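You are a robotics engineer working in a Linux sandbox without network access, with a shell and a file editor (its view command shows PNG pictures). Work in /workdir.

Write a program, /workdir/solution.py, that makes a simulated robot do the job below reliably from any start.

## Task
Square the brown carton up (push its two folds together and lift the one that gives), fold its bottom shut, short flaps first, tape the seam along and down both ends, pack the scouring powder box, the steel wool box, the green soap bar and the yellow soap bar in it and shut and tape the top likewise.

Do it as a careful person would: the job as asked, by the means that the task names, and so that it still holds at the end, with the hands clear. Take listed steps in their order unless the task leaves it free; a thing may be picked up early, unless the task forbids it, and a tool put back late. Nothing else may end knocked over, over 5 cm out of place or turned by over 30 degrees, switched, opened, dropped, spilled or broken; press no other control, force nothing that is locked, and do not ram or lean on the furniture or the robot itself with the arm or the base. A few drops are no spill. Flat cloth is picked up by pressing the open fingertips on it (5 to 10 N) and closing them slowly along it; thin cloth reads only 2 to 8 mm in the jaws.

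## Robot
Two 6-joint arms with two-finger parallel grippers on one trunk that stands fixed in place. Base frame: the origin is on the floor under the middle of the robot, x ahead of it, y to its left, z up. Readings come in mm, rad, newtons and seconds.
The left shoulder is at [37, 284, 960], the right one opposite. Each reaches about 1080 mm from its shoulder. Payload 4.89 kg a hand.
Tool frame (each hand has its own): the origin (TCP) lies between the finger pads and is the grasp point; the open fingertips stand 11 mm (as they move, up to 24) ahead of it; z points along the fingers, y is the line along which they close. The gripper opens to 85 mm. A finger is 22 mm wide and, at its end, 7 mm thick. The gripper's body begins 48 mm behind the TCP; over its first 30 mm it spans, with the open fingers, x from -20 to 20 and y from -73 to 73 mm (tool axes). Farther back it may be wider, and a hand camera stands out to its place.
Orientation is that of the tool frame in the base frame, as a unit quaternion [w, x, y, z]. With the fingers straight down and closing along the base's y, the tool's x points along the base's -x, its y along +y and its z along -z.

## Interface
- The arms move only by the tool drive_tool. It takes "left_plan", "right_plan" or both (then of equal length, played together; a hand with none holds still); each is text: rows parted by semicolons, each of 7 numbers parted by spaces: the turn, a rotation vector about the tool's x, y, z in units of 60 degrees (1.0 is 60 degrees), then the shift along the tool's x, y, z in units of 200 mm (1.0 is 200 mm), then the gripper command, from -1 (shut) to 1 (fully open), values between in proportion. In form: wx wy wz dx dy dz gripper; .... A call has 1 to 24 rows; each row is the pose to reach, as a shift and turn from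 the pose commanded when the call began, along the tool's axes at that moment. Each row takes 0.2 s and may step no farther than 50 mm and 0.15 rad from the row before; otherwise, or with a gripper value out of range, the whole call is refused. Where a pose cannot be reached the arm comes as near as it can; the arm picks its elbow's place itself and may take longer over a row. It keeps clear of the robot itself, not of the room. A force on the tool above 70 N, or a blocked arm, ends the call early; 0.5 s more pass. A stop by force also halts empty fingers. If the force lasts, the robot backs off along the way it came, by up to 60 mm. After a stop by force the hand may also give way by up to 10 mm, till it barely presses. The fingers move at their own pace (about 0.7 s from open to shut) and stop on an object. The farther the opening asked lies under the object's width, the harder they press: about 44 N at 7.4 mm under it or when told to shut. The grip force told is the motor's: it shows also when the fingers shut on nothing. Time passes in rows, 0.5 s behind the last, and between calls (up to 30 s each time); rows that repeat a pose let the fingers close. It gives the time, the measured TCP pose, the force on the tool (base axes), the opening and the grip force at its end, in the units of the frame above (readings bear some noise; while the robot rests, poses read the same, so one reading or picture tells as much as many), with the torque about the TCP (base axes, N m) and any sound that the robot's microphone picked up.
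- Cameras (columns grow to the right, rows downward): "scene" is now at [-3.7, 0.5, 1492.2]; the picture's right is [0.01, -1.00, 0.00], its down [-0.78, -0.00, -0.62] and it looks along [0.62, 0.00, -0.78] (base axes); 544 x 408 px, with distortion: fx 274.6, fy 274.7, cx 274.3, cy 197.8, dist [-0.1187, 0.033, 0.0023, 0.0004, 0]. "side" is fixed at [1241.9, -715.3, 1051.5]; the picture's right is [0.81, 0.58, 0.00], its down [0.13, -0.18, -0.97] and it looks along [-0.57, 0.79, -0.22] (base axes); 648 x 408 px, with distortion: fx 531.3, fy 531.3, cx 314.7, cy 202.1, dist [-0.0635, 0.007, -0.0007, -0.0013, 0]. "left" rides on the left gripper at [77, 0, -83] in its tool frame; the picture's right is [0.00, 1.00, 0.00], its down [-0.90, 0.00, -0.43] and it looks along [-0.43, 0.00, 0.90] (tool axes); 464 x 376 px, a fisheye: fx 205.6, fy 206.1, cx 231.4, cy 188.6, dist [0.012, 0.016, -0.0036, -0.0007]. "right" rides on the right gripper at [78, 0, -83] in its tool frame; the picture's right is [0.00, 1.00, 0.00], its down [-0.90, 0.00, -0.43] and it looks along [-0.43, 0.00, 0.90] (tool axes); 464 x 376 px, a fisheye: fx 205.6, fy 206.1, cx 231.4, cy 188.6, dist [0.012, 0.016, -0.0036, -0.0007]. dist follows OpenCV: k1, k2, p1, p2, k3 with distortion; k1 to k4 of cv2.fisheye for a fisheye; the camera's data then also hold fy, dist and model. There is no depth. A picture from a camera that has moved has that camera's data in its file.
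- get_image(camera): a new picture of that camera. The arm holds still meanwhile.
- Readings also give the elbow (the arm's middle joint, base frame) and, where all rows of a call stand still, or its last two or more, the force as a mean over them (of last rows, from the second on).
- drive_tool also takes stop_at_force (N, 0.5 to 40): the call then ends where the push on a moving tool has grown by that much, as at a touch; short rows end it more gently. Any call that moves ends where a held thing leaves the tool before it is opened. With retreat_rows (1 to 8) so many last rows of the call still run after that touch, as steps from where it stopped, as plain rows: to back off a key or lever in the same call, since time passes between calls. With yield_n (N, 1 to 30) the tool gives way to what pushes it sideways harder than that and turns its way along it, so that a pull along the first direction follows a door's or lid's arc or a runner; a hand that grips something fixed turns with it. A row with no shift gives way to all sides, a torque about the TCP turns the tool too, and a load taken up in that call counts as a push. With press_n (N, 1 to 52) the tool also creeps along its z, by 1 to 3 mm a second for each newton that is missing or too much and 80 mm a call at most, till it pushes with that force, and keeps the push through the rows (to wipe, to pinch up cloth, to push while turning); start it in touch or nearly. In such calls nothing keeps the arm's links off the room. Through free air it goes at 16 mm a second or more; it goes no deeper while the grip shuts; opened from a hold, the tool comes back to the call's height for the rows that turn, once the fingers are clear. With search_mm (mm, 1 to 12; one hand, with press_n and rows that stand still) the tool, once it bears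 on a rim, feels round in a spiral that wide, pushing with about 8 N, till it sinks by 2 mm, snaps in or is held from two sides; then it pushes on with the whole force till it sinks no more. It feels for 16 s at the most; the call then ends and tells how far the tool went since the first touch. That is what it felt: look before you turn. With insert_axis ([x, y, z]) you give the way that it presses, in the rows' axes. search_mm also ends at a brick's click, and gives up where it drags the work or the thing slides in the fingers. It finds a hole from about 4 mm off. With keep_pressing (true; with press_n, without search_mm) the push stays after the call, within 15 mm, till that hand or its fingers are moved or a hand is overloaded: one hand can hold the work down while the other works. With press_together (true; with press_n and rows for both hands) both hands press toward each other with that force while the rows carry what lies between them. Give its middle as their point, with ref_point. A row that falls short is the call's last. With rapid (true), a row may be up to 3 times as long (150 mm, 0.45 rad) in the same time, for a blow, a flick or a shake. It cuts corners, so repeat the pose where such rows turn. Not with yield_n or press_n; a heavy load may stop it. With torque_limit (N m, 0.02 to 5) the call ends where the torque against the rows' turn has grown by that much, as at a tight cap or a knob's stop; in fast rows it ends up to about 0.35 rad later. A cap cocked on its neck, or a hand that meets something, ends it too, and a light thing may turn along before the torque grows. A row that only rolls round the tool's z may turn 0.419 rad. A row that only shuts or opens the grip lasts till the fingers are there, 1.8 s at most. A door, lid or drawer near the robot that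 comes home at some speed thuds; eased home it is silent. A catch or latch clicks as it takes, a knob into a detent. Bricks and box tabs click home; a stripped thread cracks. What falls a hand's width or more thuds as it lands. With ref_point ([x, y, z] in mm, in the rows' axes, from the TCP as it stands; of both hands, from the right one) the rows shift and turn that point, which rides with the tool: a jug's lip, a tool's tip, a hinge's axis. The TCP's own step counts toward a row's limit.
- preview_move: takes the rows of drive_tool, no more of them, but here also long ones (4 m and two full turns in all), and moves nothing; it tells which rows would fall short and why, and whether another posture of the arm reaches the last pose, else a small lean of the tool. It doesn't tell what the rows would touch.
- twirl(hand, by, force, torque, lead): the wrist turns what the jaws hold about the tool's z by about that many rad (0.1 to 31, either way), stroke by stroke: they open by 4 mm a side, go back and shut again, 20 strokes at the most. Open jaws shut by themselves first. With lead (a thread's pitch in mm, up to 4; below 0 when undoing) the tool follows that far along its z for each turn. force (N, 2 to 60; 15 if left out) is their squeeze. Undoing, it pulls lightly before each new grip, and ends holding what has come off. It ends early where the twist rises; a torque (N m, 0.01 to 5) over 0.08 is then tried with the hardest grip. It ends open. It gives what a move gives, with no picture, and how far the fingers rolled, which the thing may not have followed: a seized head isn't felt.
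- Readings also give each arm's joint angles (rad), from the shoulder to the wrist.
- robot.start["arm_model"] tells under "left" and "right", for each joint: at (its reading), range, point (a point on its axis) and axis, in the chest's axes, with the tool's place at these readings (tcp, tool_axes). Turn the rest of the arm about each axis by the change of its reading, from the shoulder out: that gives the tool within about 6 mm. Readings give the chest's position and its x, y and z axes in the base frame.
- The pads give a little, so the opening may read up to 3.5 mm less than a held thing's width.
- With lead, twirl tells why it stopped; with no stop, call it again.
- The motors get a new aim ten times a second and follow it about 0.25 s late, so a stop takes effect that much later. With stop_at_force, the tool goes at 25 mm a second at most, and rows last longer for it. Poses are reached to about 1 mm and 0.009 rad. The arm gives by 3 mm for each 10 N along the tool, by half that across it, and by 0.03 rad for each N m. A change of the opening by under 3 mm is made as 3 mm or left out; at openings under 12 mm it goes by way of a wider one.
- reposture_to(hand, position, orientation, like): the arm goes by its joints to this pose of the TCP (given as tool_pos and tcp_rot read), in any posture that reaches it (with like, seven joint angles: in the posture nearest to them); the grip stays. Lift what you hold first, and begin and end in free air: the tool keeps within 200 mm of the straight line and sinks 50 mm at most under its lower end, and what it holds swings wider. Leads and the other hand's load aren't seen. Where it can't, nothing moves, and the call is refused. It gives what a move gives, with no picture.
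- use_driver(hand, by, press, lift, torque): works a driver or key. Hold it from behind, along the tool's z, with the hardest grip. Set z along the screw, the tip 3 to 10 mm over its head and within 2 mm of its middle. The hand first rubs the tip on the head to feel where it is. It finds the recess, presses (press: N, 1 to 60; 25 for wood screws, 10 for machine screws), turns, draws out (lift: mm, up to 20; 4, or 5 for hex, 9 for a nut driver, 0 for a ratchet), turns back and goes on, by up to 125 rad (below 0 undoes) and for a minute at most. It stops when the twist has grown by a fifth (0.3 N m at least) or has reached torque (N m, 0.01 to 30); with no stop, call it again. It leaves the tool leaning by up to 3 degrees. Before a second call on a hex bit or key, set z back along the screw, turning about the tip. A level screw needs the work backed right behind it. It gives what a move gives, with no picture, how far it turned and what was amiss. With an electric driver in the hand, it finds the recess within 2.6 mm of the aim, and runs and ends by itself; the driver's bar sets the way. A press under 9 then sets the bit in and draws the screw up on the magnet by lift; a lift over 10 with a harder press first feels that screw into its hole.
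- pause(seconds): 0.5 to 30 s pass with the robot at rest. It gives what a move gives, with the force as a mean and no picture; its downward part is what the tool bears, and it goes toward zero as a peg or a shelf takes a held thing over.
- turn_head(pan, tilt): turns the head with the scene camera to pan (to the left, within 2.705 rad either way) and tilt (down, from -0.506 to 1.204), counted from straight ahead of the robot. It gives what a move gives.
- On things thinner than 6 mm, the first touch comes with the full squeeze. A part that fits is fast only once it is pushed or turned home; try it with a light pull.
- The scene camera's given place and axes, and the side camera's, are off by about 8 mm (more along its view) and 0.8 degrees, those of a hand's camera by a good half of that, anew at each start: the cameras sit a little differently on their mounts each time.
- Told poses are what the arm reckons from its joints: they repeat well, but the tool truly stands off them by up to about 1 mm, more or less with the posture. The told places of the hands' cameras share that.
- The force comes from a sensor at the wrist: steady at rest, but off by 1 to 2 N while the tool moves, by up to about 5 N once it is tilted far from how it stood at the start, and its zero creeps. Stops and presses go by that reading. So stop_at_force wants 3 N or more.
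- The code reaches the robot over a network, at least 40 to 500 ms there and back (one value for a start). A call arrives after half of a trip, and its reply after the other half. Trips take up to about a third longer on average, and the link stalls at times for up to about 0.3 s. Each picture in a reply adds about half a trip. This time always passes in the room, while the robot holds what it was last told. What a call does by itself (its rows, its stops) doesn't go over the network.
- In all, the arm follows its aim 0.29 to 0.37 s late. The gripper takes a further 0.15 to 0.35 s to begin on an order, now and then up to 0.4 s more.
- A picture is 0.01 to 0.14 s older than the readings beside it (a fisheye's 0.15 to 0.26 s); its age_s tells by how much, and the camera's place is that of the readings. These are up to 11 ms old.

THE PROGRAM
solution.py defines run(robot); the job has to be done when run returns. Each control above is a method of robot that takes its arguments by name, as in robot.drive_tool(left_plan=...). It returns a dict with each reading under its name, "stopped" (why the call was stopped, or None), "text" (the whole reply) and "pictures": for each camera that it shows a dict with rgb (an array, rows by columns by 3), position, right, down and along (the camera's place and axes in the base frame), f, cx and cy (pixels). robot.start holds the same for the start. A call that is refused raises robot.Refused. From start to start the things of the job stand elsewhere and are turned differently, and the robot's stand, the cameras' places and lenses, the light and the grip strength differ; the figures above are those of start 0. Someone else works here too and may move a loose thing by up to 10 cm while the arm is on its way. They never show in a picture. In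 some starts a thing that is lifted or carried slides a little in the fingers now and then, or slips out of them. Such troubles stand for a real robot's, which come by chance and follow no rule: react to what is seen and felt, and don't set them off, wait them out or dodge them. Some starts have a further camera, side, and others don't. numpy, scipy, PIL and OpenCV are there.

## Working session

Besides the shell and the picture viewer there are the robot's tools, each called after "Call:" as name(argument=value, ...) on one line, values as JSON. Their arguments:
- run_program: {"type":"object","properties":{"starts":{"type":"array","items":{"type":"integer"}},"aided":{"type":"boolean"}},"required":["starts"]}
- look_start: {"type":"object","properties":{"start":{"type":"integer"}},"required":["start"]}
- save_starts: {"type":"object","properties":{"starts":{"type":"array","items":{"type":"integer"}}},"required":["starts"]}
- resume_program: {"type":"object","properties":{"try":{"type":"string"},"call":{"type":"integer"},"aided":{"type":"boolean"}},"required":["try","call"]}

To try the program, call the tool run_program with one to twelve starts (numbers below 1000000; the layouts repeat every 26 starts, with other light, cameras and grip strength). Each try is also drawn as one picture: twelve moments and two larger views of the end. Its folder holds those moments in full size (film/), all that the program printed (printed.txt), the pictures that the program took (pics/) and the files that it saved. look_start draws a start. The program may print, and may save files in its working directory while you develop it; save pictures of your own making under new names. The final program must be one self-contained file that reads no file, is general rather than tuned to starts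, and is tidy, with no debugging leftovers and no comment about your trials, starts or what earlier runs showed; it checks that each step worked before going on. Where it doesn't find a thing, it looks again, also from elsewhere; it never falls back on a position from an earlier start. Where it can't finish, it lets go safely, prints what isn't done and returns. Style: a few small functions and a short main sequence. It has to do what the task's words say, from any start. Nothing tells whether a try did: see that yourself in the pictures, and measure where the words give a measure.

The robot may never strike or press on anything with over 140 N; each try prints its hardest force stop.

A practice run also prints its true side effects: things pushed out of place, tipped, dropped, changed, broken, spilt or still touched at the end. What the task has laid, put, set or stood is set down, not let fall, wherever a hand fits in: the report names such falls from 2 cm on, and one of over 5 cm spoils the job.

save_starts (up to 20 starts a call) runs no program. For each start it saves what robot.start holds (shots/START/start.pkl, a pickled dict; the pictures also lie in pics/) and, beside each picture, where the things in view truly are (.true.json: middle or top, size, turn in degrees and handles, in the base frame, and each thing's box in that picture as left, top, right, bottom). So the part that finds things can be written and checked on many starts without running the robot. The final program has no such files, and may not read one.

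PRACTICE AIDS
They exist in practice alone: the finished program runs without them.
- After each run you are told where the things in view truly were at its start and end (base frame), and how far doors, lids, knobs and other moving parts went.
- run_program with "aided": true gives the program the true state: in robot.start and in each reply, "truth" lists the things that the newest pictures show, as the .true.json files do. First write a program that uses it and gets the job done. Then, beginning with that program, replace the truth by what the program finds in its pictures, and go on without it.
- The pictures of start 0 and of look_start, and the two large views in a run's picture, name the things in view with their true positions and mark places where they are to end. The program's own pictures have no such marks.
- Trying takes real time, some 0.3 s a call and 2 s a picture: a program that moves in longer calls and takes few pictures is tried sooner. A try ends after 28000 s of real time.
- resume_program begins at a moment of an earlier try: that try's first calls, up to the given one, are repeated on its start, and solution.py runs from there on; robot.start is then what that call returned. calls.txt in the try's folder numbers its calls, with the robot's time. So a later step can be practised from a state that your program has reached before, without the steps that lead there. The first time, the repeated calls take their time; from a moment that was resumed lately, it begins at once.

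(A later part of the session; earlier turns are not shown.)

```bash
cd /workdir && ls runs | tail -12 && cat runs/088_start58/log.txt | cut -c1-220 | tail -90
```

```text
082_start140
082_start141
083_start141
084_start141
085_start141
086_start141
087_start141
088_start114
088_start20
088_start58
088_start95
088_start99
#637 t=1566 | l10 [1052   56  809] F[-0.7 -2.8  2.7] w38.0  
#638 t=1567 | l1 [1052   58  826] F[-0.1 -0.8 -1.3] w37.6  
#639 t=1572 | r16 [ 471 -420 1090] F[ 0.3  0.  -0.5] w85.2  
#640 t=1574 | l5 [965 132 990] F[ 0.  -0.8 -0.9] w85.2  
#641 look left
   find gun 0.74 (1090 -9 53.4) e(0 -1 0.4)
#642 t=1580 | l6 [1070   41  826] F[-0.5 -1.7 -0.1] w38.4  
#643 t=1582 | l1 [1070   41  810] F[-0.4 -1.9  0.3] w38.4 touch  left hand out of reach, a: row 1 (row 1: joint 3 at its end (1 is at the shoulder); short by 9.0 mm and 0.0 rad)
#644 t=1582 | l1 [1070   42  810] F[ 1.5 -1.4  6.1] w38.4  
#645 t=1584 | l10 [1069   43  810] F[ 0.5 -1.1  6.2] w38.4   left hand out of reach, a: row 2 (row 2: joint 3 at its end (1 is at the shoulder); short by 3.0 mm and 0.07 rad)
   RETRY 645 a pose is out of reach
#646 t=1586 | l3 [1068   43  810] F[ 1.9 -0.8  6.1] w46.4  
#647 t=1588 | l1 [1049   52  820] F[ 0.3 -1.6  0. ] w46.4  
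#648 t=1589 | l4 [1050   50  961] F[-0.6 -1.8 -1. ] w46.4  
#649 t=1591 | r3 [ 471 -420 1090] F[ 0.7  0.6 -0.8] w85.2  
#650 t=1592 | r1 [ 459 -428 1111] F[ 0.5  0.9 -0.4] w85.2  
#651 t=1593 | r1 [ 459 -428 1111] F[ 0.5  0.8 -0.5] w85.2  
#652 t=1597 | r17 [918 -48 995] F[ 0.4  0.1 -0.2] w85.2  
#653 look right
#654 t=1599 | r3 [994 -95 961] F[-0.3  1.1 -0.6] w85.2  
#655 look right
#656 t=1601 | r2 [ 923  -77 1000] F[0.9 0.2 0. ] w85.2  
#657 look right
   find_fallen_gun 3.49 [1087.   -6.  764.] [54.  0.  0.] [[1087.0, -11.0, 764.0], 54.0, 0]
#658 t=1610 | r1 [915 -45 994] F[ 0.1  0.7 -0.6] w85.2  
#659 look right
#660 t=1612 | r3 [991 -92 963] F[-1.2  0.7 -0.4] w85.2  
#661 look right
#662 t=1614 | r2 [ 920  -75 1000] F[ 0.5  0.6 -0.5] w85.2  
#663 look right
   find_fallen_gun 3.48 [1088.   -7.  764.] [54.  0.  0.] [[1087.0, -11.0, 764.0], 54.0, 0]
#664 t=1623 | l2 [1002   90  923] F[-0.5 -1.5 -0.6] w85.2  
#665 look left
   find gun 0.74 (1088 -10 53.8) e(1 -0 -0.2)
#666 t=1629 | l4 [1067   39  822] F[-0.7 -1.9 -0.5] w37.6  
#667 t=1631 | l1 [1067   39  811] F[-0.5 -1.7  1. ] w37.6 touch 
#668 t=1632 | l1 [1067   39  811] F[-2.8 -0.3  6.8] w38.0  
#669 t=1635 | l10 [1052   58  809] F[ 0.  -2.5  3.2] w38.0  
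#670 t=1636 | l1 [1052   58  825] F[-0.5 -0.5 -1.7] w37.6  
#671 t=1640 | r16 [ 470 -420 1090] F[ 0.2  0.7 -0.4] w85.2  
#672 t=1642 | l5 [965 132 990] F[ 0.8 -0.8 -1.2] w85.2  
#673 look left
   find gun 0.74 (1091 -9 53.5) e(0 1 0.5)
#674 t=1645 | l6 [1071   42  827] F[-0.2 -2.1 -0.4] w37.6  
#675 t=1647 | l1 [1070   42  810] F[-0.4 -2.   1.3] w37.6 touch  left hand out of reach, a: row 1 (row 1: joint 3 at its end (1 is at the shoulder); short by 12.0 mm and 0.0 rad)
#676 t=1648 | l1 [1070   42  810] F[-2.4 -0.2  6.9] w38.0  
#677 t=1650 | l11 [1070   42  810] F[ 0.3 -1.3  8.6] w37.6   left hand out of reach, a: row 2 (row 2: joint 3 at its end (1 is at the shoulder); short by 2.0 mm and 0.07 rad)
   RETRY 677 a pose is out of reach
#678 t=1652 | l3 [1070   43  810] F[ 0.  -1.8 -0.1] w45.6  
#679 t=1653 | l1 [1051   51  818] F[-0.2 -1.1 -0.5] w45.6  
#680 t=1655 | l4 [1052   51  959] F[-0.5 -1.8 -0.8] w45.6  
#681 t=1656 | r3 [ 470 -420 1090] F[ 0.   0.6 -0.6] w85.2  
#682 t=1657 | r1 [ 460 -427 1112] F[ 0.2  0.3 -1.4] w85.2  
#683 t=1658 | r1 [ 460 -427 1112] F[ 0.2  0.3 -1.3] w85.2  
#684 t=1663 | r17 [918 -47 995] F[ 0.7  0.5 -0.8] w85.2  
#685 look right
#686 t=1665 | r3 [994 -94 962] F[-1.   1.1 -0.6] w85.2  
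#687 look right
#688 t=1666 | r2 [ 924  -76 1000] F[ 0.9  1.2 -1. ] w85.2  
#689 look right
   find_fallen_gun 3.46 [1091.   -5.  764.] [53.  0.  0.] [[1091.0, -10.0, 764.0], 53.0, 0]
#690 t=1676 | r1 [919 -44 995] F[ 0.8  0.4 -1. ] w85.2  
#691 look right
#692 t=1677 | r3 [995 -90 962] F[-0.2  0.7 -0.2] w85.2  
#693 look right
#694 t=1679 | r2 [ 925  -74 1000] F[ 0.7 -0.2 -0.6] w85.2  
#695 look right
   find_fallen_gun 3.50 [1092.   -5.  764.] [54.  0.  0.] [[1091.0, -10.0, 764.0], 53.0, 0]
#696 t=1688 | l3 [1006   92  922] F[ 0.2 -1.3 -0.6] w85.2  
#697 look left
   find gun 0.75 (1091 -9 53.2) e(1 1 0.2)
   RETRY 697 there is no free way for the left arm
#698 t=1691 | r1 [919 -46 995] F[ 0.1  0.6 -0.6] w85.2  
#699 look right
#700 t=1693 | r3 [995 -94 961] F[-0.7  1.6 -0.1] w85.2  
#701 look right
#702 t=1694 | r2 [968 -53 967] F[ 0.4  0.  -0.7] w85.2  
#703 look right
   find_fallen_gun 3.49 [1092.   -4.  764.] [54.  0.  0.] [[1091.0, -10.0, 764.0], 53.0, 0]
#704 t=1704 | r2 [920 -43 994] F[ 0.8  0.5 -0.8] w85.2  
#705 look right
#706 t=1706 | r3 [996 -89 961] F[ 0.1  1.1 -0.9] w85.2  
#707 look right
#708 t=1708 | r2 [ 926  -72 1000] F[ 0.5  0.2 -0.7] w85.2  
#709 look right
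   find_fallen_gun 3.52 [1092.   -5.  764.] [54.  0.  0.] [[1091.0, -10.0, 764.0], 53.0, 0]
#710 t=1716 | l1 [1006   93  921] F[-0.1 -1.  -0.9] w85.2  
#711 look left
   find gun 0.74 (1091 -9 53.3) e(1 0 0.3)
FAILED step 20 slide the tape gun back call 711 there is no free way for the left arm bot.travel(side, shift(up * Z) @ frame @ T, opening)
```

```bash
cd /workdir && wc -l src/*.py && cat src/j_gun.py src/z_main.py
```

```text
  123 src/a_geo.py
  203 src/b_vis.py
  183 src/c_things.py
  136 src/d_arm.py
  164 src/e_bot.py
  129 src/f_poses.py
  185 src/g_plan.py
  118 src/h_look.py
  142 src/i_square.py
  137 src/j_gun.py
  149 src/j_seal.py
   99 src/k_pack.py
   65 src/z_main.py
 1833 total
# ---------------------------------------------------------------- taking things up, and handling the tape gun


def take(bot, side, name, grasp, widths, squeeze, spheres):
    """Lowers a hand onto a thing, grips it across one of its widths and lifts it."""
    frame = bot.frame(name)
    play_freely(bot, frame, [{side: (grasp, None)}])
    if not any(abs(bot.grip(side, width - squeeze) - width) < 5 and bot.squeezes(side) for width in widths):
        raise Trouble(f'the {name} is not between the fingers')
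    if not bot.squeezes(side, 6):
        bot.grip(side, bot.opening[side] - 3.1)
    bot.loads[side] = Load(name, frame, grasp, spheres)
    del bot.solids[name]
    bot.move({side: shift(50 * Z) @ bot.aim[side]}, pace=10)


def put_back(bot, side):
    """Sets what a hand holds down in its frame."""
    name, frame, grasp, _ = bot.loads[side]
    bot.travel(side, shift(40 * Z) @ frame @ grasp)
    bot.move({side: shift(-10 * Z) @ frame @ grasp}, stop_at_force=8)
    del bot.loads[side]
    bot.grip(side, bot.width(side) + 25)
    bot.back_off(side)
    bot.note(name, frame)


def pickup_margins(bot, frames, grasps):
    return least([ease(bot, R, shift(up * Z) @ frames @ grasps, 85, ['gun']) for up in (0, 50)])


def move_fallen_gun(bot, grasp, goal, spheres=()):
    take_stances(bot, bot.frame('gun'), {R: (grasp, 85)}, up=50)
    take(bot, R, 'gun', grasp, GUN_WIDTHS, 22, spheres)
    bot.loads[R] = bot.loads[R]._replace(frame=goal)
    put_back(bot, R)


def tow_gun(bot, grasps):
    """Tows a fallen gun by its handle or its roller to where it is nearer or freer for one of the grasps."""
    fallen = bot.frame('gun')
    places = np.array([shift(80 * way) @ fallen for way in RING])
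    goal = places[least([pickup_margins(bot, places[:, None], grasps).max(1),
                         *stand_margins(bot, places, GUN, GUN[-1], ['gun'])]).argmax()]
    holds = inv(fallen) @ [level(x, y, max(z, bot.table + 30), yaw_of(fallen)) @ attitude
                           for x, y, z in at(fallen, TOW_POINTS) for attitude in TOW_ATTITUDES]
    move_fallen_gun(bot, holds[least([pickup_margins(bot, frame, holds) for frame in (fallen, goal)]).argmax()], goal)


def roll_gun_over(bot):
    """Gives a fallen gun a quarter turn: from lying plate up onto its edge, or from there onto its plate."""
    fallen = bot.frame('gun')
    if fallen[2, 2] < -0.5:
        grasps, leaned = PLATE_GRASPS, turn(Y, 12) @ turn(X, -96)
    else:
        grasps, leaned = ROLL_GRASPS, turn(X, -58 * fallen[2, 1]) @ inv(level(*fallen[:3, 3], yaw_of(fallen))) @ fallen
    margins = pickup_margins(bot, fallen, grasps)
    if margins.max() < -10:
        return tow_gun(bot, grasps)
    grasp = grasps[np.argmax(np.minimum(margins, 15) - 20 * ((fallen + leaned) @ grasps)[:, 2, 2])]
    move_fallen_gun(bot, grasp, laying_place(bot, [grounded(leaned) @ grasp]) @ grounded(leaned), gun_load(grasp))


def look_for_fallen_gun(bot):
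    for within in (500, 150):
        *_, (pictures, _) = views(bot, [R], middle(bot, 'gun'), 300)
        score, frame = find_fallen_gun(pictures, bot.table, middle(bot, 'gun'), within)
        if score < 0.1:
            raise Trouble('the gun is not to be seen')
        bot.note('gun', frame)
    return frame


def locate_gun(bot):
    """Finds the gun anew. After a mishap it is looked for farther off and on any side, and laid on its plate."""
    for _ in range(6):
        if not bot.failures or look_for_fallen_gun(bot)[2, 2] > 0.5:
            return locate(bot, ['gun'], 300)
        roll_gun_over(bot)
    raise Trouble('the tape gun does not come to lie on its plate')


def bring_gun_in_reach(bot):
    locate_gun(bot)
    if bot.gun_home is None:
        bot.gun_home = bot.frame('gun')
    for _ in range(4):
        goal = gun_place(bot)
        if close(bot.frame('gun'), goal, 10, 5):
            return
        slide(bot, 'gun', goal, GUN_TOUCHES)
        locate(bot, ['gun'], 300)


def take_gun(bot):
    bring_gun_in_reach(bot)
    take_stances(bot, bot.frame('gun'), {R: (GRASP, 50)}, up=50)
    confirm(bot, 'gun', R)
    take_stances(bot, bot.frame('gun'), {R: (GRASP, 50)}, up=45)
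    take(bot, R, 'gun', GRASP, [22], 22, gun_load(GRASP))


def gun_in_hand(bot):
    """Where the gun sits in the fingers, judged by its hub, as the pose of the tool in the gun's frame."""
    def grasp(slide, sag, droop, aside=0):
        return inv(shift(slide, aside, sag) @ turn(Y, droop, GRASP[:3, 3])) @ GRASP

    picture = bot.look(R)
    score, numbers = best_fit([picture], lambda *numbers: [at(bot.tool(R) @ inv(grasp(*numbers)), GUN[-1])],
                              np.array([2, 0, 2, -2]), (4, 2, 5, 1.5), red, pitch=4)
    if score < 0.4:
        raise Trouble('the tape gun is not to be seen in the hand')
    return grasp(*numbers[:3])


def put_gun_down(bot):
    if R in bot.loads:
        put_back(bot, R)
    locate_gun(bot)


def return_gun(bot):
    """Slides the tape gun back to where it lay at first, in stages that let the fingers stand wide apart on it."""
    locate_gun(bot)
    hub = at(bot.gun_home, HUB)
    goal = shift(25 * unit((SHOULDER * MIRROR[L if hub[1] > 0 else R] - hub) * (1, 1, 0))) @ bot.gun_home
    for _ in range(7):
        now = bot.frame('gun')
        if close(now, bot.gun_home, 38 + 2 * bot.failures, 25):
            return
        stage = max((between(now, goal, share) for share in (1, 0.7, 0.45)),
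                    key=lambda frame: best_touch(bot, 'gun', [now, frame], GUN_TOUCHES)[1][1])
        slide(bot, 'gun', stage, GUN_TOUCHES)
        locate(bot, ['gun'], 300)
    raise Trouble('the tape gun is not back in its place')


# ---------------------------------------------------------------- the job

STEPS = [('look round', survey),
         ('lay the flat carton ready', lay_carton_ready),
         ('draw the tape gun nearer', bring_gun_in_reach),
         ('square the carton up', square_carton),
         ('turn its bottom up', stand_carton, UPSIDE_DOWN, 177),
         ('bring the tape gun in reach', bring_gun_in_reach),
         ('fold the bottom flaps', fold_flaps),
         ('shut the bottom', shut_flaps, OPEN_BOX),
         ('tape the bottom', tape_seam),
         ('put the tape gun down', put_gun_down),
         ('turn the carton upright', stand_carton, np.eye(4), 103),
         *[('pack the ' + name, pack, name) for name in GOODS],
         ('bring the tape gun in reach again', bring_gun_in_reach),
         ('fold the top flaps', fold_flaps),
         ('shut the top', shut_flaps, SHUT_BOX),
         ('tape the top', tape_seam),
         ('put the tape gun down again', put_gun_down),
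         ('slide the tape gun back', return_gun),
         ('clear the hands', Bot.park, L, R)]


def withdraw(bot):
    """Draws the hands back from their work, except one that holds flaps down."""
    for side in {L, R} - bot.idle - bot.holding_down:
        with contextlib.suppress(Trouble):
            if side not in bot.loads:
                bot.grip(side, max(bot.width(side) + 8, 40))
            bot.back_off(side, by=25)
            bot.rise(side, max(0, bot.table + 230 - bot.aim[side][2, 3]))
        bot.idle.add(side)
    for side in list(bot.loads):
        put_back(bot, side)


def perform(bot, step, *arguments):
    """Does a step, and tries it again where it does not work."""
    for bot.failures in range(5):
        try:
            return step(bot, *arguments)
        except Trouble as trouble:
            if bot.failures == 4:
                raise
            print(f'Trying again, since {trouble}.')
            withdraw(bot)


def let_go(bot):
    bot.holding_down.clear()
    with contextlib.suppress(Trouble):
        withdraw(bot)
        bot.park(L, R)


def run(robot):
    bot = Bot(robot)
    for done, (_, *step) in enumerate(STEPS):
        try:
            perform(bot, *step)
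        except Exception as trouble:
            let_go(bot)
            print(f'Stopped, since {trouble}. Not done:', '; '.join(name for name, *_ in STEPS[done:]))
            return
    print('The carton is packed and taped shut.')
```

```bash
cd /workdir && cat src/a_geo.py src/d_arm.py src/e_bot.py
```

```text
"""Erects a flat carton, tapes its bottom, packs four goods in it and tapes its top.

Lengths are in mm and angles in degrees, except for joint angles. Poses are 4 x 4 matrices.
"""
import collections
import contextlib
import functools
import itertools

import cv2
import numpy as np
from numpy.linalg import inv, norm
from scipy.ndimage import gaussian_filter1d
from scipy.spatial.transform import Rotation

# ---------------------------------------------------------------- geometry

X, Y, Z = np.eye(3)


def first(pair):
    return pair[0]


def sind(angle):
    return np.sin(np.radians(angle))


def cosd(angle):
    return np.cos(np.radians(angle))


def dot(a, b):
    return np.sum(a * b, -1)


def unit(v):
    return np.asarray(v, float) / (norm(v, axis=-1, keepdims=True) + 1e-12)


def shift(*offset):
    T = np.eye(4)
    T[:3, 3] = np.ravel(offset)
    return T


def turn(axis, angle, about=(0, 0, 0)):
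    T = np.eye(4)
    T[:3, :3] = cv2.Rodrigues(unit(axis) * np.radians(angle))[0]
    T[:3, 3] = about - T[:3, :3] @ about
    return T


def pose(place, z, x):
    """The frame at a place with the given z axis and an x axis as near to x as can be."""
    z, y = unit(z), unit(np.cross(z, x))
    T = shift(place)
    T[:3, :3] = np.transpose([np.cross(y, z), y, z])
    return T


def level(x, y, z, yaw):
    return shift(x, y, z) @ turn(Z, yaw)


def levels(rows, z):
    """Level frames at a height for rows of x, y and yaw."""
    return np.array([level(x, y, z, yaw) for x, y, yaw in rows])


def yaw_of(T):
    return np.degrees(np.arctan2(T[..., 1, 0], T[..., 0, 0]))


def at(T, points):
    return np.asarray(points, float) @ T[:3, :3].T + T[:3, 3]


def rotvec(T):
    return Rotation.from_matrix(T[:3, :3]).as_rotvec()


def gap(A, B):
    """Distance and angle between two poses."""
    return norm(A[:3, 3] - B[:3, 3]), np.degrees(norm(rotvec(inv(A) @ B)))


def close(A, B, distance, angle):
    return max(np.divide(gap(A, B), (distance, angle))) < 1


def between(A, B, share):
    T = shift(A[:3, 3] + share * (B[:3, 3] - A[:3, 3]))
    T[:3, :3] = A[:3, :3] @ cv2.Rodrigues(share * rotvec(inv(A) @ B))[0]
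    return T


def plate(corner, one, other):
    return np.asarray(corner, float) + np.array([[0, 0], [1, 0], [1, 1], [0, 1]]) @ np.array([one, other])


def disc(x, y, z, radius):
    return np.array([(x + radius * cosd(a), y + radius * sind(a), z) for a in range(0, 360, 20)])


def block(low, high):
    """The top and the four sides of a box."""
    a, b, c = np.diag(np.subtract(high, low))
    return [plate(high, -a, -b), plate(low, a, c), plate(low, b, c), plate(high, -a, -c), plate(high, -b, -c)]


def search(merit, mean, spread, rounds=6, count=150):
    """Looks for the numbers with the highest merit by ever narrower sampling; gives merit and numbers."""
    random = np.random.default_rng(0)
    best, root = np.array([mean], float), np.diag(spread)
    for _ in range(rounds):
        tries = np.vstack([best, best[:3].mean(0) + random.standard_normal((count, len(spread))) @ root.T])
        merits = merit(tries)
        best = tries[np.argsort(-merits)[:count // 10]]
        root = np.linalg.cholesky(0.8 * np.atleast_2d(np.cov(best.T)) + 0.2 * root @ root.T)
    return merits.max(), best[0]


# ---------------------------------------------------------------- the arms' shape and reach

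L, R = 'left', 'right'
OTHER = {L: R, R: L}
MIRROR = {L: np.array([1, -1, 1]), R: np.ones(3)}
SHOULDER = np.array([60, -420, 960])
UPPER_ARM, FOREARM, WRIST_ASIDE, WRIST_ON, HAND = 425, 392, 134, 100, 242
JOINT_RANGE = np.array([[-1.2, -1.0, 0.0, -1.1, 0.15, -3.05], [1.6, 1.9, 2.8, 4.7, 2.9, 3.05]])
HAND_CAMERA = np.array([77, 0, -83])
PARKED = {L: pose((440, 330, 1090), (0.45, -0.3, -0.85), -X), R: pose((470, -420, 1090), (0.45, 0.3, -0.85), -X)}


def ahead(opening):
    """How far the fingertips stand ahead of the TCP."""
    return np.interp(opening, [0, 20, 40, 60, 85], [24, 23.5, 21.3, 18, 11])


def arm_plane(swing):
    zero = 0 * swing
    return np.stack([np.cos(swing), np.sin(swing), zero], -1), np.stack([-np.sin(swing), np.cos(swing), zero], -1)


def joints_for(side, T):
    """Joint angles for tool poses, and the slack in reach and joint range (below 0: not reachable)."""
    x, z, place = (T[..., :3, i] * MIRROR[side] for i in (0, 2, 3))
    wrist = place - HAND * z - SHOULDER
    radius = np.maximum(norm(wrist[..., :2], axis=-1), WRIST_ASIDE)
    swing = np.arctan2(wrist[..., 1], wrist[..., 0]) - np.arcsin(WRIST_ASIDE / radius)
    out, aside = arm_plane(swing)
    link = unit(np.cross(z, aside))
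    end = wrist - WRIST_ON * link - WRIST_ASIDE * aside
    bend = np.arccos(np.clip((dot(end, end) - UPPER_ARM ** 2 - FOREARM ** 2) / (2 * UPPER_ARM * FOREARM), -1, 1))
    lift = np.arctan2(dot(end, out), end[..., 2]) - np.angle(UPPER_ARM + FOREARM * np.exp(1j * bend))
    nod = (lift + bend + np.arctan2(link[..., 2], dot(link, out)) + 1.33) % (2 * np.pi) - 1.33
    roll = np.arctan2(dot(np.cross(x, link), z), -dot(link, x))
    joints = np.stack([swing, lift, bend, nod, np.arccos(np.clip(dot(z, aside), -1, 1)), roll], -1)
    in_range = np.minimum(joints - JOINT_RANGE[0], JOINT_RANGE[1] - joints).min(-1)
    return joints, np.min([UPPER_ARM + FOREARM - 1 - norm(end, axis=-1), 200 * in_range, radius - 200], 0)


def in_reach(side, T):
    """A tool pose, leaned toward the shoulder by the few degrees that the arm may need to reach it."""
    axis = np.cross(Z, SHOULDER * MIRROR[side] - T[:3, 3])
    leaned = np.array([turn(axis, angle, T[:3, 3]) @ T for angle in range(15)])
    return leaned[np.argmax(joints_for(side, leaned)[1] > 0)]


def links(side, joints):
    """Tool poses for joint angles, and the centres of the spheres that cover the arm."""
    swing, lift, bend, nod, tilt, roll = np.moveaxis(joints[..., None], -2, 0)
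    out, aside = arm_plane(swing[..., 0])
    upper, fore, link = (np.sin(a) * out + np.cos(a) * Z for a in (lift, lift + bend, lift + bend - nod + np.pi / 2))
    elbow = SHOULDER + UPPER_ARM * upper
    end = elbow + FOREARM * fore
    z = np.cross(aside, link) * np.sin(tilt) + aside * np.cos(tilt)
    x = -link * np.cos(roll) - np.cross(z, link) * np.sin(roll)
    x, z, place = (v * MIRROR[side] for v in (x, z, end + WRIST_ASIDE * aside + WRIST_ON * link + HAND * z))
    T = np.zeros(x.shape[:-1] + (4, 4)) + np.eye(4)
    T[..., :3, :] = np.stack([x, np.cross(z, x), z, place], -1)
    centres = ([elbow + 145 * aside - d * upper for d in (0, 90, 180)] + [end - d * fore for d in range(65, 400, 65)]
               + [end + d * aside for d in (-10, 55)] + [end + WRIST_ASIDE * aside + d * link for d in (-15, 45)])
    return T, np.stack(centres, -2) * MIRROR[side]


ARM_RADII = [75, 60, 55, 45, 45, 45, 45, 55, 62, 50, 45, 50, 45]


def hand_spheres(opening):
    """Rows of x, y, z and radius in the tool frame: first the fingers, then the body, the wrist and the camera."""
    half, tip = opening / 2, ahead(opening)
    finger = [(6, half + 4, tip - 5, 5), (-6, half + 4, tip - 5, 5), (0, half + 6, tip - 24, 10),
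              (0, half + 14, tip - 48, 15), (0, 48 + half / 5, -60, 18), (0, 20, -66, 22)]
    return np.array([(x, y * s, z, r) for x, y, z, r in finger for s in (1, -1)]
                    + [(0, 0, z, 43) for z in (-110, -155, -200)]
                    + [(0, 0, -255, 50), (85, 0, -92, 27), (55, 0, -118, 18), (-48, 0, -107, 25)])


def body(side, joints, opening, load=()):
    """Centres and radii of the spheres that cover an arm, its hand and what that holds."""
    T, arm = links(side, joints)
    hand = np.vstack([hand_spheres(opening), *load])
    centres = hand[:, :3] @ np.swapaxes(T[..., :3, :3], -1, -2) + T[..., None, :3, 3]
    return np.concatenate([centres, arm], -2), np.r_[hand[:, 3], ARM_RADII]


def clearance(spheres, solids):
    """The least distance from spheres to solids, each given as frame, low corner, high corner."""
    least = np.inf
    for frame, low, high in solids:
        local = at(inv(frame), spheres[0])
        beyond = np.maximum(np.subtract(low, local), local - high)
        least = np.minimum(least, norm(np.maximum(beyond, 0), axis=-1) + np.minimum(beyond.max(-1), 0) - spheres[1])
    return least.min(-1)


def separation(one, other):
    """The least distance between the arms, less the berth that the robot gives their thick parts."""
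    radii = [radius + 14 * (radius > 44) for _, radius in (one, other)]
    squares = dot(one[0], one[0])[..., None] + dot(other[0], other[0])[..., None, :]
    distances = np.sqrt(abs(squares - 2 * one[0] @ np.swapaxes(other[0], -1, -2)))
    return (distances - radii[0][:, None] - radii[1]).min((-1, -2))


def polyline(corners, steps):
    shares = np.linspace(0, 1, steps + 1)[1:, None]
    points = corners[..., :-1, None, :] + shares * np.diff(corners, axis=-2)[..., None, :]
    return points.reshape(corners.shape[:-2] + (-1, corners.shape[-1]))


def route(start, goal, room):
    """Joint angles that lead from start to goal such that room(joints), the clearance, stays ample; or None."""
    ends = room(np.array([start, goal]))
    lever = np.array([700, 700, 500, 300, 300, 120])

    def corners(detours):
        via = detours[:, :12].reshape(-1, 2, 6) + detours[:, None, 12:18]
        via += [start, goal] + np.clip(detours[:, 18:, None], 0, 1) * [goal - start, start - goal]
        return np.concatenate([via[:, :1] * 0 + start, via, via[:, :1] * 0 + goal], 1)

    def lack(path):
        wanted = [min(e, 35) + norm((path - q) * lever, axis=-1) / 6 for e, q in zip(ends, (start, goal))]
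        return np.maximum(np.minimum(np.minimum(*wanted), 35) - room(path), 0).max(-1)

    def merit(detours):
        way = corners(detours)
        return -norm(np.diff(way, axis=1) * lever, axis=-1).sum(1) - 40 * lack(polyline(way, 12))

    straight = np.r_[np.zeros(18), 0.3, 0.3]
    for wide, rounds in ((0, 0), (0.12, 8), (0.3, 14), (0.5, 20)):
        detour = search(merit, straight, [wide / 2] * 12 + [wide] * 6 + [0.3] * 2, rounds)[1] if wide else straight
        path = polyline(corners(detour[None])[0], 40)
        if lack(path) < 5 or wide and room(path).min() > min(12, ends.min() - 3):
            return path
    return None


# ---------------------------------------------------------------- driving the robot


class Trouble(Exception):
    """A step did not work."""


Load = collections.namedtuple('Load', 'name frame grasp spheres')


def tool_pose(reply, side):
    T = shift(reply[side + '_tool_pos'])
    T[:3, :3] = Rotation.from_quat(np.roll(reply[side + '_tcp_rot'], -1)).as_matrix()
    return T


class Bot:
    """The robot, with the poses last commanded and what is known of the things round it."""

    def __init__(self, robot):
        self.robot, self.reply = robot, robot.start
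        self.aim = {side: self.tool(side) for side in (L, R)}
        self.opening = {side: min(85, self.width(side)) for side in (L, R)}
        self.loads = {}
        self.corrections = dict.fromkeys((L, R, 'scene'), (0, 0, 0))
        self.idle, self.holding_down = {L, R}, set()
        self.solids = {}
        self.note('robot', np.eye(4))
        self.sounds, self.gun_home, self.gun_grasp, self.failures = '', None, GRASP, 0
        self.table = 740  # the usual height of a table, till it is felt

    def tool(self, side):
        return tool_pose(self.reply, side)

    def width(self, side):
        return self.reply[side + '_gripper_width']

    def squeezes(self, side, force=1.2):
        return self.reply[side + '_gripper_force'] > force

    def force(self, side):
        return np.array(self.reply[side + '_wrist_force'])

    def look(self, camera):
        return Picture(self.robot.get_image(camera=camera)['pictures'][camera], self.corrections[camera])

    def drive(self, rows, **options):
        """Plays a list of poses for each hand that moves. After a stop, a hand that holds flaps presses anew."""
        def text(side, T):
            step = inv(self.aim[side]) @ T
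            numbers = (*rotvec(step) / np.radians(60), *step[:3, 3] / 200, self.opening[side] / 42.5 - 1)
            return ' '.join(f'{n:.5f}' for n in numbers)

        plans = {side + '_plan': '; '.join(text(side, T) for T in poses) for side, poses in rows.items()}
        try:
            self.reply = self.robot.drive_tool(**plans, **options)
        except self.robot.Refused as refusal:
            raise Trouble(f'a move was refused ({refusal})') from refusal
        self.sounds += self.reply.get('heard', '')
        stopped = self.reply['stopped'] or ''
        arrived = all(close(self.tool(side), poses[-1], 10, 5) for side, poses in rows.items())
        if not stopped and not arrived and any('out of reach' in key for key in self.reply):
            stopped = 'a pose is out of reach'
        pressing_rows = {side: [self.aim[side]] for side in self.holding_down - set(rows)}
        for side in (L, R):
            self.aim[side] = self.tool(side) if stopped else rows.get(side, [self.aim[side]])[-1]
        if stopped and pressing_rows:
            self.drive(pressing_rows)
        return stopped

    def move(self, paths, openings=(), pace=45, hold=0, **options):
        """Takes hands together through their poses, at pace mm a row. Tells whether a touch ended it."""
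        self.opening.update(openings)
        self.idle -= set(paths)
        paths = {side: [self.aim[side]] + [in_reach(side, T) for T in np.reshape(path, (-1, 4, 4))]
                 for side, path in paths.items()}
        rows = {side: [] for side in paths}
        for legs in zip(*(zip(path, path[1:]) for path in paths.values())):
            count = 1 + int(np.max([np.divide(gap(*leg), (pace, min(8.2, pace / 3))) for leg in legs]))
            for side, leg in zip(paths, legs):
                rows[side] += [between(*leg, (i + 1) / count) for i in range(count)]
        rows = {side: poses + poses[-1:] * hold for side, poses in rows.items()}
        while any(rows.values()):
            stopped, done = self.drive({side: poses[:24] for side, poses in rows.items()}, **options), 24
            self.check_loads(stopped)
            if 'as much as was asked' in stopped:
                return True
            if 'held thing left' in stopped:
                done = int(stopped.split()[3]) - 1
            elif stopped:
                raise Trouble(stopped)
            rows = {side: poses[done:] for side, poses in rows.items()}
        return False

    def check_loads(self, stopped):
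        for side, load in list(self.loads.items()):
            empty = self.width(side) < 10 or not self.squeezes(side)
            if empty or 'held thing left' in stopped and side + ' hand' in stopped:
                del self.loads[side]
                self.note(load.name, shift((self.aim[side] - load.frame @ load.grasp)[:3, 3] * (1, 1, 0)) @ load.frame)
                raise Trouble(f'the {load.name} slipped out of the hand')

    def grip(self, side, opening):
        self.move({side: self.aim[side]}, {side: min(opening, 85)}, hold=2)
        return self.width(side)

    def back_off(self, *sides, by=60):
        self.move({side: self.aim[side] @ shift(0, 0, -by) for side in sides})
        self.idle |= set(sides)

    def rise(self, side, by=60):
        self.move({side: shift(by * Z) @ self.aim[side]})

    def note(self, name, frame, boxes=None):
        """Keeps where a thing is, and the boxes that cover it."""
        self.solids[name] = [(frame, low, high) for low, high in boxes or COVERS[name]]
        return frame

    def frame(self, name):
        return self.solids[name][0][0]

    def free_hands(self):
        return [side for side in (L, R) if side not in self.holding_down and side not in self.loads]

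    def obstacles(self, *without):
        return [solid for name, parts in self.solids.items() if name not in without for solid in parts]

    def joints(self, side):
        return joints_for(side, self.aim[side])[0]

    def spheres(self, side, joints=None):
        load = self.loads[side].spheres if side in self.loads else ()
        return body(side, self.joints(side) if joints is None else joints, self.opening[side], load)

    def room(self, side, joints):
        """The clearance of an arm at these joint angles from all things and from the other arm."""
        spheres = self.spheres(side, joints)
        return np.minimum(clearance(spheres, self.obstacles()), separation(spheres, self.spheres(OTHER[side])))

    def travel(self, side, goal, opening=None):
        """Takes a hand through free air to a pose. An idle arm that is in its way is parked first."""
        other = OTHER[side]
        if opening is not None:
            self.opening[side] = opening
        end, slack = joints_for(side, in_reach(side, goal))
        if other in self.idle and separation(self.spheres(side, np.linspace(self.joints(side), end, 9)),
                                             self.spheres(other)).min() < 30:
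            self.idle -= {side}
            self.park(other)
        path = route(self.joints(side), end, lambda joints: self.room(side, joints)) if slack > -8 else None
        if path is None:
            raise Trouble(f'there is no free way for the {side} arm')
        poses, kept = links(side, path)[0], [self.aim[side]]
        for T, after in zip(poses, poses[1:]):
            if not close(kept[-1], after, 45, 8.2):
                kept.append(T)
        self.move({side: kept[1:] + [goal]})

    def park(self, *sides):
        for side in sides:
            if not close(self.aim[side], PARKED[side], 5, 5):
                self.travel(side, PARKED[side])
```

```bash
cd /workdir && cat src/f_poses.py src/g_plan.py
```

```text
# ---------------------------------------------------------------- how the hands stand in each step
#
# A stance is a tool pose with an opening. A beat holds the stances of the hands at one moment.
# Squaring is told in the frame of fold A: the folds A, B and C lie at x = 0, 220 and 370.
# Folding and taping are told in the frame of the rim: between the long flaps' creases, x along the seam.

GRASP = shift(-42, -19, 29) @ turn(Y, -30) @ pose((0, 0, 0), -Z, X)


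def gun_load(grasp):
    """The spheres that cover the gun, in the frame of the tool that holds it."""
    return np.c_[at(inv(grasp), [(36, 7, 29), (120, -40, 29), (-90, -19, 29), (-135, -19, 29)]), [58, 40, 22, 22]]


def leaning(toward, angle):
    """Where the fingers point when the hand leans toward a side."""
    return -Z * cosd(angle) - toward * sind(angle)


def tips_on(place, normal, z, x, opening):
    """The stance in which both fingertips just touch a surface."""
    T = pose(place, z, x)
    return shift(11 * abs(T[:3, 0] @ normal) * normal) @ T @ shift(0, 0, -ahead(opening)), opening


def pressing(place, toward, lean, opening):
    return tips_on(place, Z, leaning(toward, lean), toward, opening)


def behind_fold(lean, off=0):
    return pose((-3 - off, 0, 1.5 + 22 * sind(lean)), leaning(-X, lean), -X) @ shift(11, 0, -ahead(40)), 40


def against_fold(x, z, lean=0):
    return pose((x, 0, z), leaning(-X, lean), X) @ shift(11, 0, 10 - ahead(40)), 40


def lifting_fold(angle, ease=0):
    """Follows fold C when the end wall has risen by an angle, pushing it toward fold A."""
    fold = np.array([220 + 150 * cosd(angle), 150 * sind(angle)])
    x, z = fold + unit(fold) * (ease + np.interp(angle, [7, 12, 20, 40, 90], [-19, -13, -8, -3, 3]))
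    return against_fold(x, z + np.interp(angle, [30, 90], [4.5, -0.5]), np.degrees(np.arctan2(*fold[::-1])) - 3)


def pushing_wall(angle):
    reach, rise = (150, -4) if angle < 90 else (135, 14 - 4 * cosd(angle))
    return against_fold(220 + reach * cosd(angle) + 4 * sind(angle), reach * sind(angle) + rise,
                        np.interp(angle, [35, 70], [-25, 0]))


def pinning_flap(y=-110, z=4):
    return pressing((150, y, z), -Y, 42, 40)


def on_flap(outward, angle, reach):
    """A point of the outer face of the flap on one side, and that face's normal."""
    crease = outward * (112, 77, 0) - 4 * abs(outward[0]) * Z
    normal = outward * cosd(angle) + Z * sind(angle)
    return crease + reach * (Z * cosd(angle) - outward * sind(angle)) + 2 * normal, normal


def folding(outward, angle, reach, opening):
    return tips_on(*on_flap(outward, angle, reach), leaning(outward, 35), outward, opening)


def hooking_flap(angle, reach):
    """The open hand hooks the far short flap with the inside of a finger."""
    T = pose(on_flap(X, angle, reach)[0], leaning(X, np.interp(angle, [0, 60], [10, 0])), -Y)
    return shift(-22 * Y) @ T @ shift(0, 42.5, -ahead(85)), 85


def folding_short_flaps(angle):
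    return {L: folding(-X, angle + 0.1 * max(angle - 50, 0), 47, 60), R: hooking_flap(angle, 40)}


def spanning_flaps(z=-2):
    return pressing((0, -22, z), -Y, 0, 85)


def pinching_flap(angle):
    return turn(X, angle, (0, 77, 0)) @ pose((-97, 77, 55), leaning(-X, 55), -X), 40


def straddling_seam(z=2):
    return pressing((-65, 0, z), -X, 20, 75)


def beside_seam(z=2):
    return pressing((0, 52, z), Y, 40, 60)


def rolling(x, z, pitch):
    """The gun stands over the seam with its roller's axis at x, z and its head pitched down."""
    return pose((x, 0, z), -Y, (cosd(pitch), 0, -sind(pitch))) @ shift(-ROLLER) @ GRASP, 0


def hugging(normal, aside, swing, cone):
    """Both fingertips on a wall, in the carton's own frame; the hand lies on a cone round the wall's normal."""
    z = -normal * cosd(cone) + (Z * cosd(swing) + np.cross(normal, Z) * sind(swing)) * sind(cone)
    return tips_on(normal * OUTSIDE + aside * abs(np.cross(normal, Z)), normal, z, normal, 40)


HUGS = {tuple(normal): np.array([[hugging(normal, aside, swing, cone)[0] for swing in range(0, 360, 12)
                                  for cone in (35, 48, 60, 68)] for aside in (-35, 0, 35)])
        for normal in (X, -X, Y, -Y)}
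FLAT_TOUCHES = [pressing((220, 0, 13), toward, lean, 85) for toward in (X, -X) for lean in (0, 15, 30)]
GUN_TOUCHES = [pressing(HUB + out * toward, toward, lean, opening)
               for out, opening in ((10, 55), (18, 46), (23, 38), (27, 32), (31, 26))
               for toward in (at(turn(Z, angle), X) for angle in range(40, 200, 10)) for lean in (30, 40, 48, 55)]
ROLL_GRASPS = np.array([level(x, 7 - 40 * edge, 27, lean) @ pose((0, 0, 0), edge * Y, twist * X) for edge in (1, -1)
                        for x in (18, 36, 54) for lean in range(-40, 41, 20) for twist in (1, -1)])
PLATE_GRASPS = np.array([shift(-33, -7, 1) @ turn(X, cant) @ turn(Y, lean) @ pose(-4 * Z, Z, twist * X)
                         for cant in (-12, 0, 12) for lean in range(-30, 46, 15) for twist in (1, -1)])
TOW_POINTS = [(-130, -19, 29), (-70, -19, 29), ROLLER]
TOW_ATTITUDES = [turn(X, cant) @ turn(Y, lean) @ pose((0, 0, 0), -Z, twist * X)
                 for cant in (0, -20, 20) for lean in range(-60, 61, 20) for twist in (1, -1)]
SQUARING = ([{L: behind_fold(0), R: against_fold(385, 12)}, {L: behind_fold(27), R: lifting_fold(86)}]
            + [{L: pinning_flap(-160, 25), R: pushing_wall(15)}]
            + [{L: pinning_flap(), R: pushing_wall(angle)} for angle in (30, 80, 135)])
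FOLDING = ([{**folding_short_flaps(-25), R: hooking_flap(-10, 70)}, folding_short_flaps(-25), folding_short_flaps(90)]
           + [{L: stance, R: spanning_flaps()}
              for stance in (pinching_flap(0), pinching_flap(55), folding(Y, 10, 55, 60))]
           + [{L: folding(Y, 90, 55, 60), R: stance} for stance in (spanning_flaps(100), folding(-Y, -25, 55, 40))]
           + [{L: straddling_seam(60), R: folding(-Y, 90, 55, 40)}])
TAPING = ([{L: straddling_seam(), R: rolling(*place)} for place in ((140, -55, 93), (126, 20, 93), (60, 12, 90))]
          + [{L: beside_seam(), R: rolling(*place)}
             for place in ((0, 12, 75), (-132, 3, 30), (-122, -55, 25), (-170, -40, 54))])


# ---------------------------------------------------------------- choosing places and holds


def least(margins):
    """A soft minimum, so that the second tightest margin counts too."""
    return -12 * np.logaddexp.reduce(np.array(margins) / -12)


def ease(bot, side, poses, opening, without=(), load=()):
    """The spare reach and room, in mm, for an array of tool poses. Only the fingers may come down to table and tray."""
    joints, margin = joints_for(side, poses)
    near = margin > -30
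    centres, radii = body(side, joints[near], opening, load)
    margin[near] = least([margin[near], clearance((centres, radii), bot.obstacles('table', 'tray', *without)),
                          clearance((centres[:, 8:], radii[8:]), bot.solids['table'] + bot.solids['tray'])])
    return margin


def ease_along(bot, side, poses, opening, without=()):
    """The same for ways of the tool; the first axis of poses runs along them."""
    jerk = abs(np.diff(joints_for(side, poses)[0], axis=0)).max((0, -1))
    return np.minimum(ease(bot, side, poses, opening, without).min(0), 200 * (1.4 - jerk))


def beat_margins(bot, frames, beats, without=()):
    margins = []
    for beat in beats:
        stances = [(side, frames @ T, width, () if width else gun_load(GRASP)) for side, (T, width) in beat.items()]
        margins += [ease(bot, side, poses, opening, without, load) for side, poses, opening, load in stances]
        margins.append(separation(*(body(side, joints_for(side, poses)[0], opening, load)
                                    for side, poses, opening, load in stances)) + 10)
    return margins


def stand_margins(bot, frames, faces, footing, without):
    """How far a thing's faces keep from other things, and how far its footing lies within the table."""
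    def placed(frames, points):
        return points @ np.swapaxes(frames[:, :3, :3], 1, 2) + frames[:, None, :3, 3]

    edges = edge_points(faces, point_counts(faces, 14))[0]
    feet = placed(inv(bot.frame('table')) @ frames, footing)
    pillars = [(frame, low - 100 * Z, high + 100 * Z) for frame, low, high in bot.obstacles('table', *without)]
    return [clearance((placed(frames, edges), 0), pillars), (np.divide(TABLE, 2) - abs(feet))[..., :2].min((1, 2))]


def passage_margin(bot, name, goals, faces):
    """How far a thing keeps from the others while it is slid to each of the goals."""
    ways = np.array([between(bot.frame(name), goal, share) for goal in goals for share in (0.25, 0.5, 0.75)])
    return stand_margins(bot, ways, faces, faces[0], [name])[0].reshape(-1, 3).min(1)


def best_place(bot, margins, guess):
    """The level frame near a guess that leaves the widest margins; the guess itself if that is nearly as good."""
    def merit(rows):
        return least(margins(levels(rows, bot.table))) - norm((rows - row) * (1, 1, 3), axis=1) / 40

    row = np.array([*guess[:2, 3], yaw_of(guess)])
    highest, best = search(merit, row, (60, 60, 30), 9, 300)
    return levels([best if highest > merit(row[None])[0] + 4 else row], bot.table)[0]


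def squaring_place(bot):
    def margins(frames):
        return (beat_margins(bot, frames, SQUARING, ['flat carton'])
                + stand_margins(bot, frames, outline, plate((0, -115, 0), 200 * X, 180 * Y), ['flat carton'])
                + [passage_margin(bot, 'flat carton', frames, outline[:1]) + 20])

    outline = [plate((0, -127, 4), 370 * X, 254 * Y), plate((-25, -30, 4), 432 * X, 60 * Y)]
    return best_place(bot, margins, bot.frame('flat carton'))


def working_place(bot, rim):
    """Where the carton can be shut and taped, its rim being at a height."""
    def margins(frames):
        return (beat_margins(bot, frames @ shift(rim * Z), FOLDING + TAPING, ['carton', 'gun'])
                + stand_margins(bot, frames, [rectangle(228, 158, 4)], rectangle(228, 158), ['carton']))

    return best_place(bot, margins, level(*bot.frame('carton')[:3, 3], -25))


def best_touch(bot, name, way, touches):
    """The hand and the stance with which a thing can be slid along a way; a wide stance steers it best."""
    def margins(side):
        room = clearance(body(side, joints_for(side, poses)[0], 60), bot.obstacles(name, 'table', 'tray')).min(0)
        return np.minimum(ease_along(bot, side, poses, 60, [name]), room - 16)

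    poses, sides = np.array(way)[:, None] @ [T for T, _ in touches], bot.free_hands()
    merits = np.interp([margins(side) for side in sides], [-300, -2, 12, 100], [-900, 0, 4, 6])
    merits += [opening for _, opening in touches]
    hand, touch = divmod(merits.argmax(), len(touches))
    return sides[hand], touches[touch]


def grasp_margins(bot, frames):
    return [ease(bot, R, frames @ shift(up * Z) @ GRASP, 50, ['gun']) for up in (0, 40)]


def gun_margins(bot, side, poses, frames):
    """How well the gun lies in frames: free, within the right hand's grasp, and with room for a hand's poses at it."""
    room, footing = stand_margins(bot, frames, block(*COVERS['gun'][0]) + HANDLE, rectangle(160, 60), ['gun'])
    return [*(np.maximum(margin, margin / 4) for margin in grasp_margins(bot, frames)),
            *(ease(bot, side, frames @ T, 55, ['gun']) for T in poses), room - 25, footing]


def gun_place(bot):
    """Where the right hand can take the gun up: where it lies, or else a place that it can be slid to."""
    start = bot.frame('gun')
    side, (touch, opening) = best_touch(bot, 'gun', [start, start], GUN_TOUCHES)
    if np.min(grasp_margins(bot, start[None])) > 3:
        return start
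    if opening < 40:  # a narrow touch at the rim of the roll can only pull it straight
        return start @ shift(-35 * unit(touch[:3, 2] * (1, 1, 0)))
    return best_place(bot, functools.partial(gun_margins, bot, side, [touch]), start)


def laying_place(bot, poses):
    """Where the right hand can lay a fallen gun down by going through poses."""
    margins = functools.partial(gun_margins, bot, R, poses)
    places = np.array([best_place(bot, margins, bot.gun_home @ turn(Z, yaw)) for yaw in range(0, 360, 90)])
    return places[least(margins(places)).argmax()]


def carry_way(start, goal, extent, table, steps):
    return [rested(between(start, goal, share), extent, table + 10) for share in np.linspace(0, 1, steps)]


def hug_margins(bot, side, wall, frames, extent, judge):
    """How well an arm takes each hug of a wall, with its hand's body clear of the carton."""
    hugs, hand = HUGS[tuple(wall)], hand_spheres(40)[8:]
    own = clearance((hand[:, :3] @ np.swapaxes(hugs[..., :3, :3], 2, 3) + hugs[..., None, :3, 3], hand[:, 3]),
                    [(np.eye(4), *extent)])
    return np.minimum(judge(bot, side, np.array(frames)[:, None, None] @ hugs, 40, ['carton']), own + 15)


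def best_hug(bot, start, goal, extent):
    """The best way for both hands to carry the carton between them: its margin and each hand's wall and pose."""
    way, options = np.array(carry_way(start, goal, extent, bot.table, 5)), [(-1000, None)]
    passage = stand_margins(bot, way[1:-1], block(*extent), np.eye(3), ['carton'])[0].min()
    for normal in (X, -X, Y, -Y):
        if (abs(way[:, 2, :3] @ normal) < 0.3).all() and (way[:, 1, :3] @ normal > 0).all():
            walls = {L: normal, R: -normal}
            margins = {side: hug_margins(bot, side, wall, [start @ shift(25 * wall), *way, goal @ shift(25 * wall)],
                                         extent, ease_along) for side, wall in walls.items()}
            for i in range(3):
                hugs = {side: (wall, HUGS[tuple(wall)][i, margins[side][i].argmax()]) for side, wall in walls.items()}
                options.append((min(passage, *(margins[side][i].max() for side in walls)), hugs))
    return max(options, key=first)


def likely_carries(bot, stops, extent):
    """For each pair of resting frames, the margin of the best hug that suits both."""
    table = np.full((len(stops),) * 2, -1000.0)
    for normal in (X, -X, Y, -Y):
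        apt = np.flatnonzero((abs(stops[:, 2, :3] @ normal) < 0.3) & (stops[:, 1, :3] @ normal > 0.2))
        hands = [hug_margins(bot, side, wall, stops[apt] @ shift(15 * wall), extent, ease)
                 for side, wall in ((L, normal), (R, -normal))]
        for i, left, right in zip(apt, *hands):
            shared = np.minimum(np.minimum(left, hands[0]).max(2), np.minimum(right, hands[1]).max(2))
            table[i, apt] = np.maximum(table[i, apt], shared.max(1))
    return np.where(np.einsum('aij,bij->ab', stops[:, :3, :3], stops[:, :3, :3]) > 0.5, table, -1000)


def carry_plan(bot, start, goal, extent):
    """The frames in which to set the carton down on its way to the goal, that one included."""
    sides = [turn(X, angle) for angle in (0, 90, 180, 270)] + [turn(Y, angle) for angle in (90, 270)]
    rows = np.random.default_rng(0).normal([*(start + goal)[:2, 3] / 2, 0], (50, 50, 360), (900, 3))
    stops = np.array([rested(T @ sides[i % 6], extent, bot.table) for i, T in enumerate(levels(rows, 0))])
    free = np.min(stand_margins(bot, stops, block(*extent), np.vstack(block(*SHUT_BOX)), ['carton']), 0) > 15
    stops = np.array([start, goal, goal @ turn(Z, 180), *stops[free]])
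    margins, tried = likely_carries(bot, stops, extent), set()
    while True:
        widths, paths, plans = margins[0], [[0, i] for i in range(len(stops))], []
        for carries in range(1, 5):
            plans += [(min(widths[end], 20) - 5 * carries, paths[end]) for end in (1, 2)]
            onward = np.minimum(widths[:, None], margins)
            widths, paths = onward.max(0), [paths[a] + [b] for b, a in enumerate(onward.argmax(0))]
        path = max(plans)[1]
        untried = set(zip(path, path[1:])) - tried
        if not untried:
            return list(stops[path[1:]])
        for a, b in untried:
            margins[a, b] = min(margins[a, b], best_hug(bot, stops[a], stops[b], extent)[0])
        tried |= untried
```

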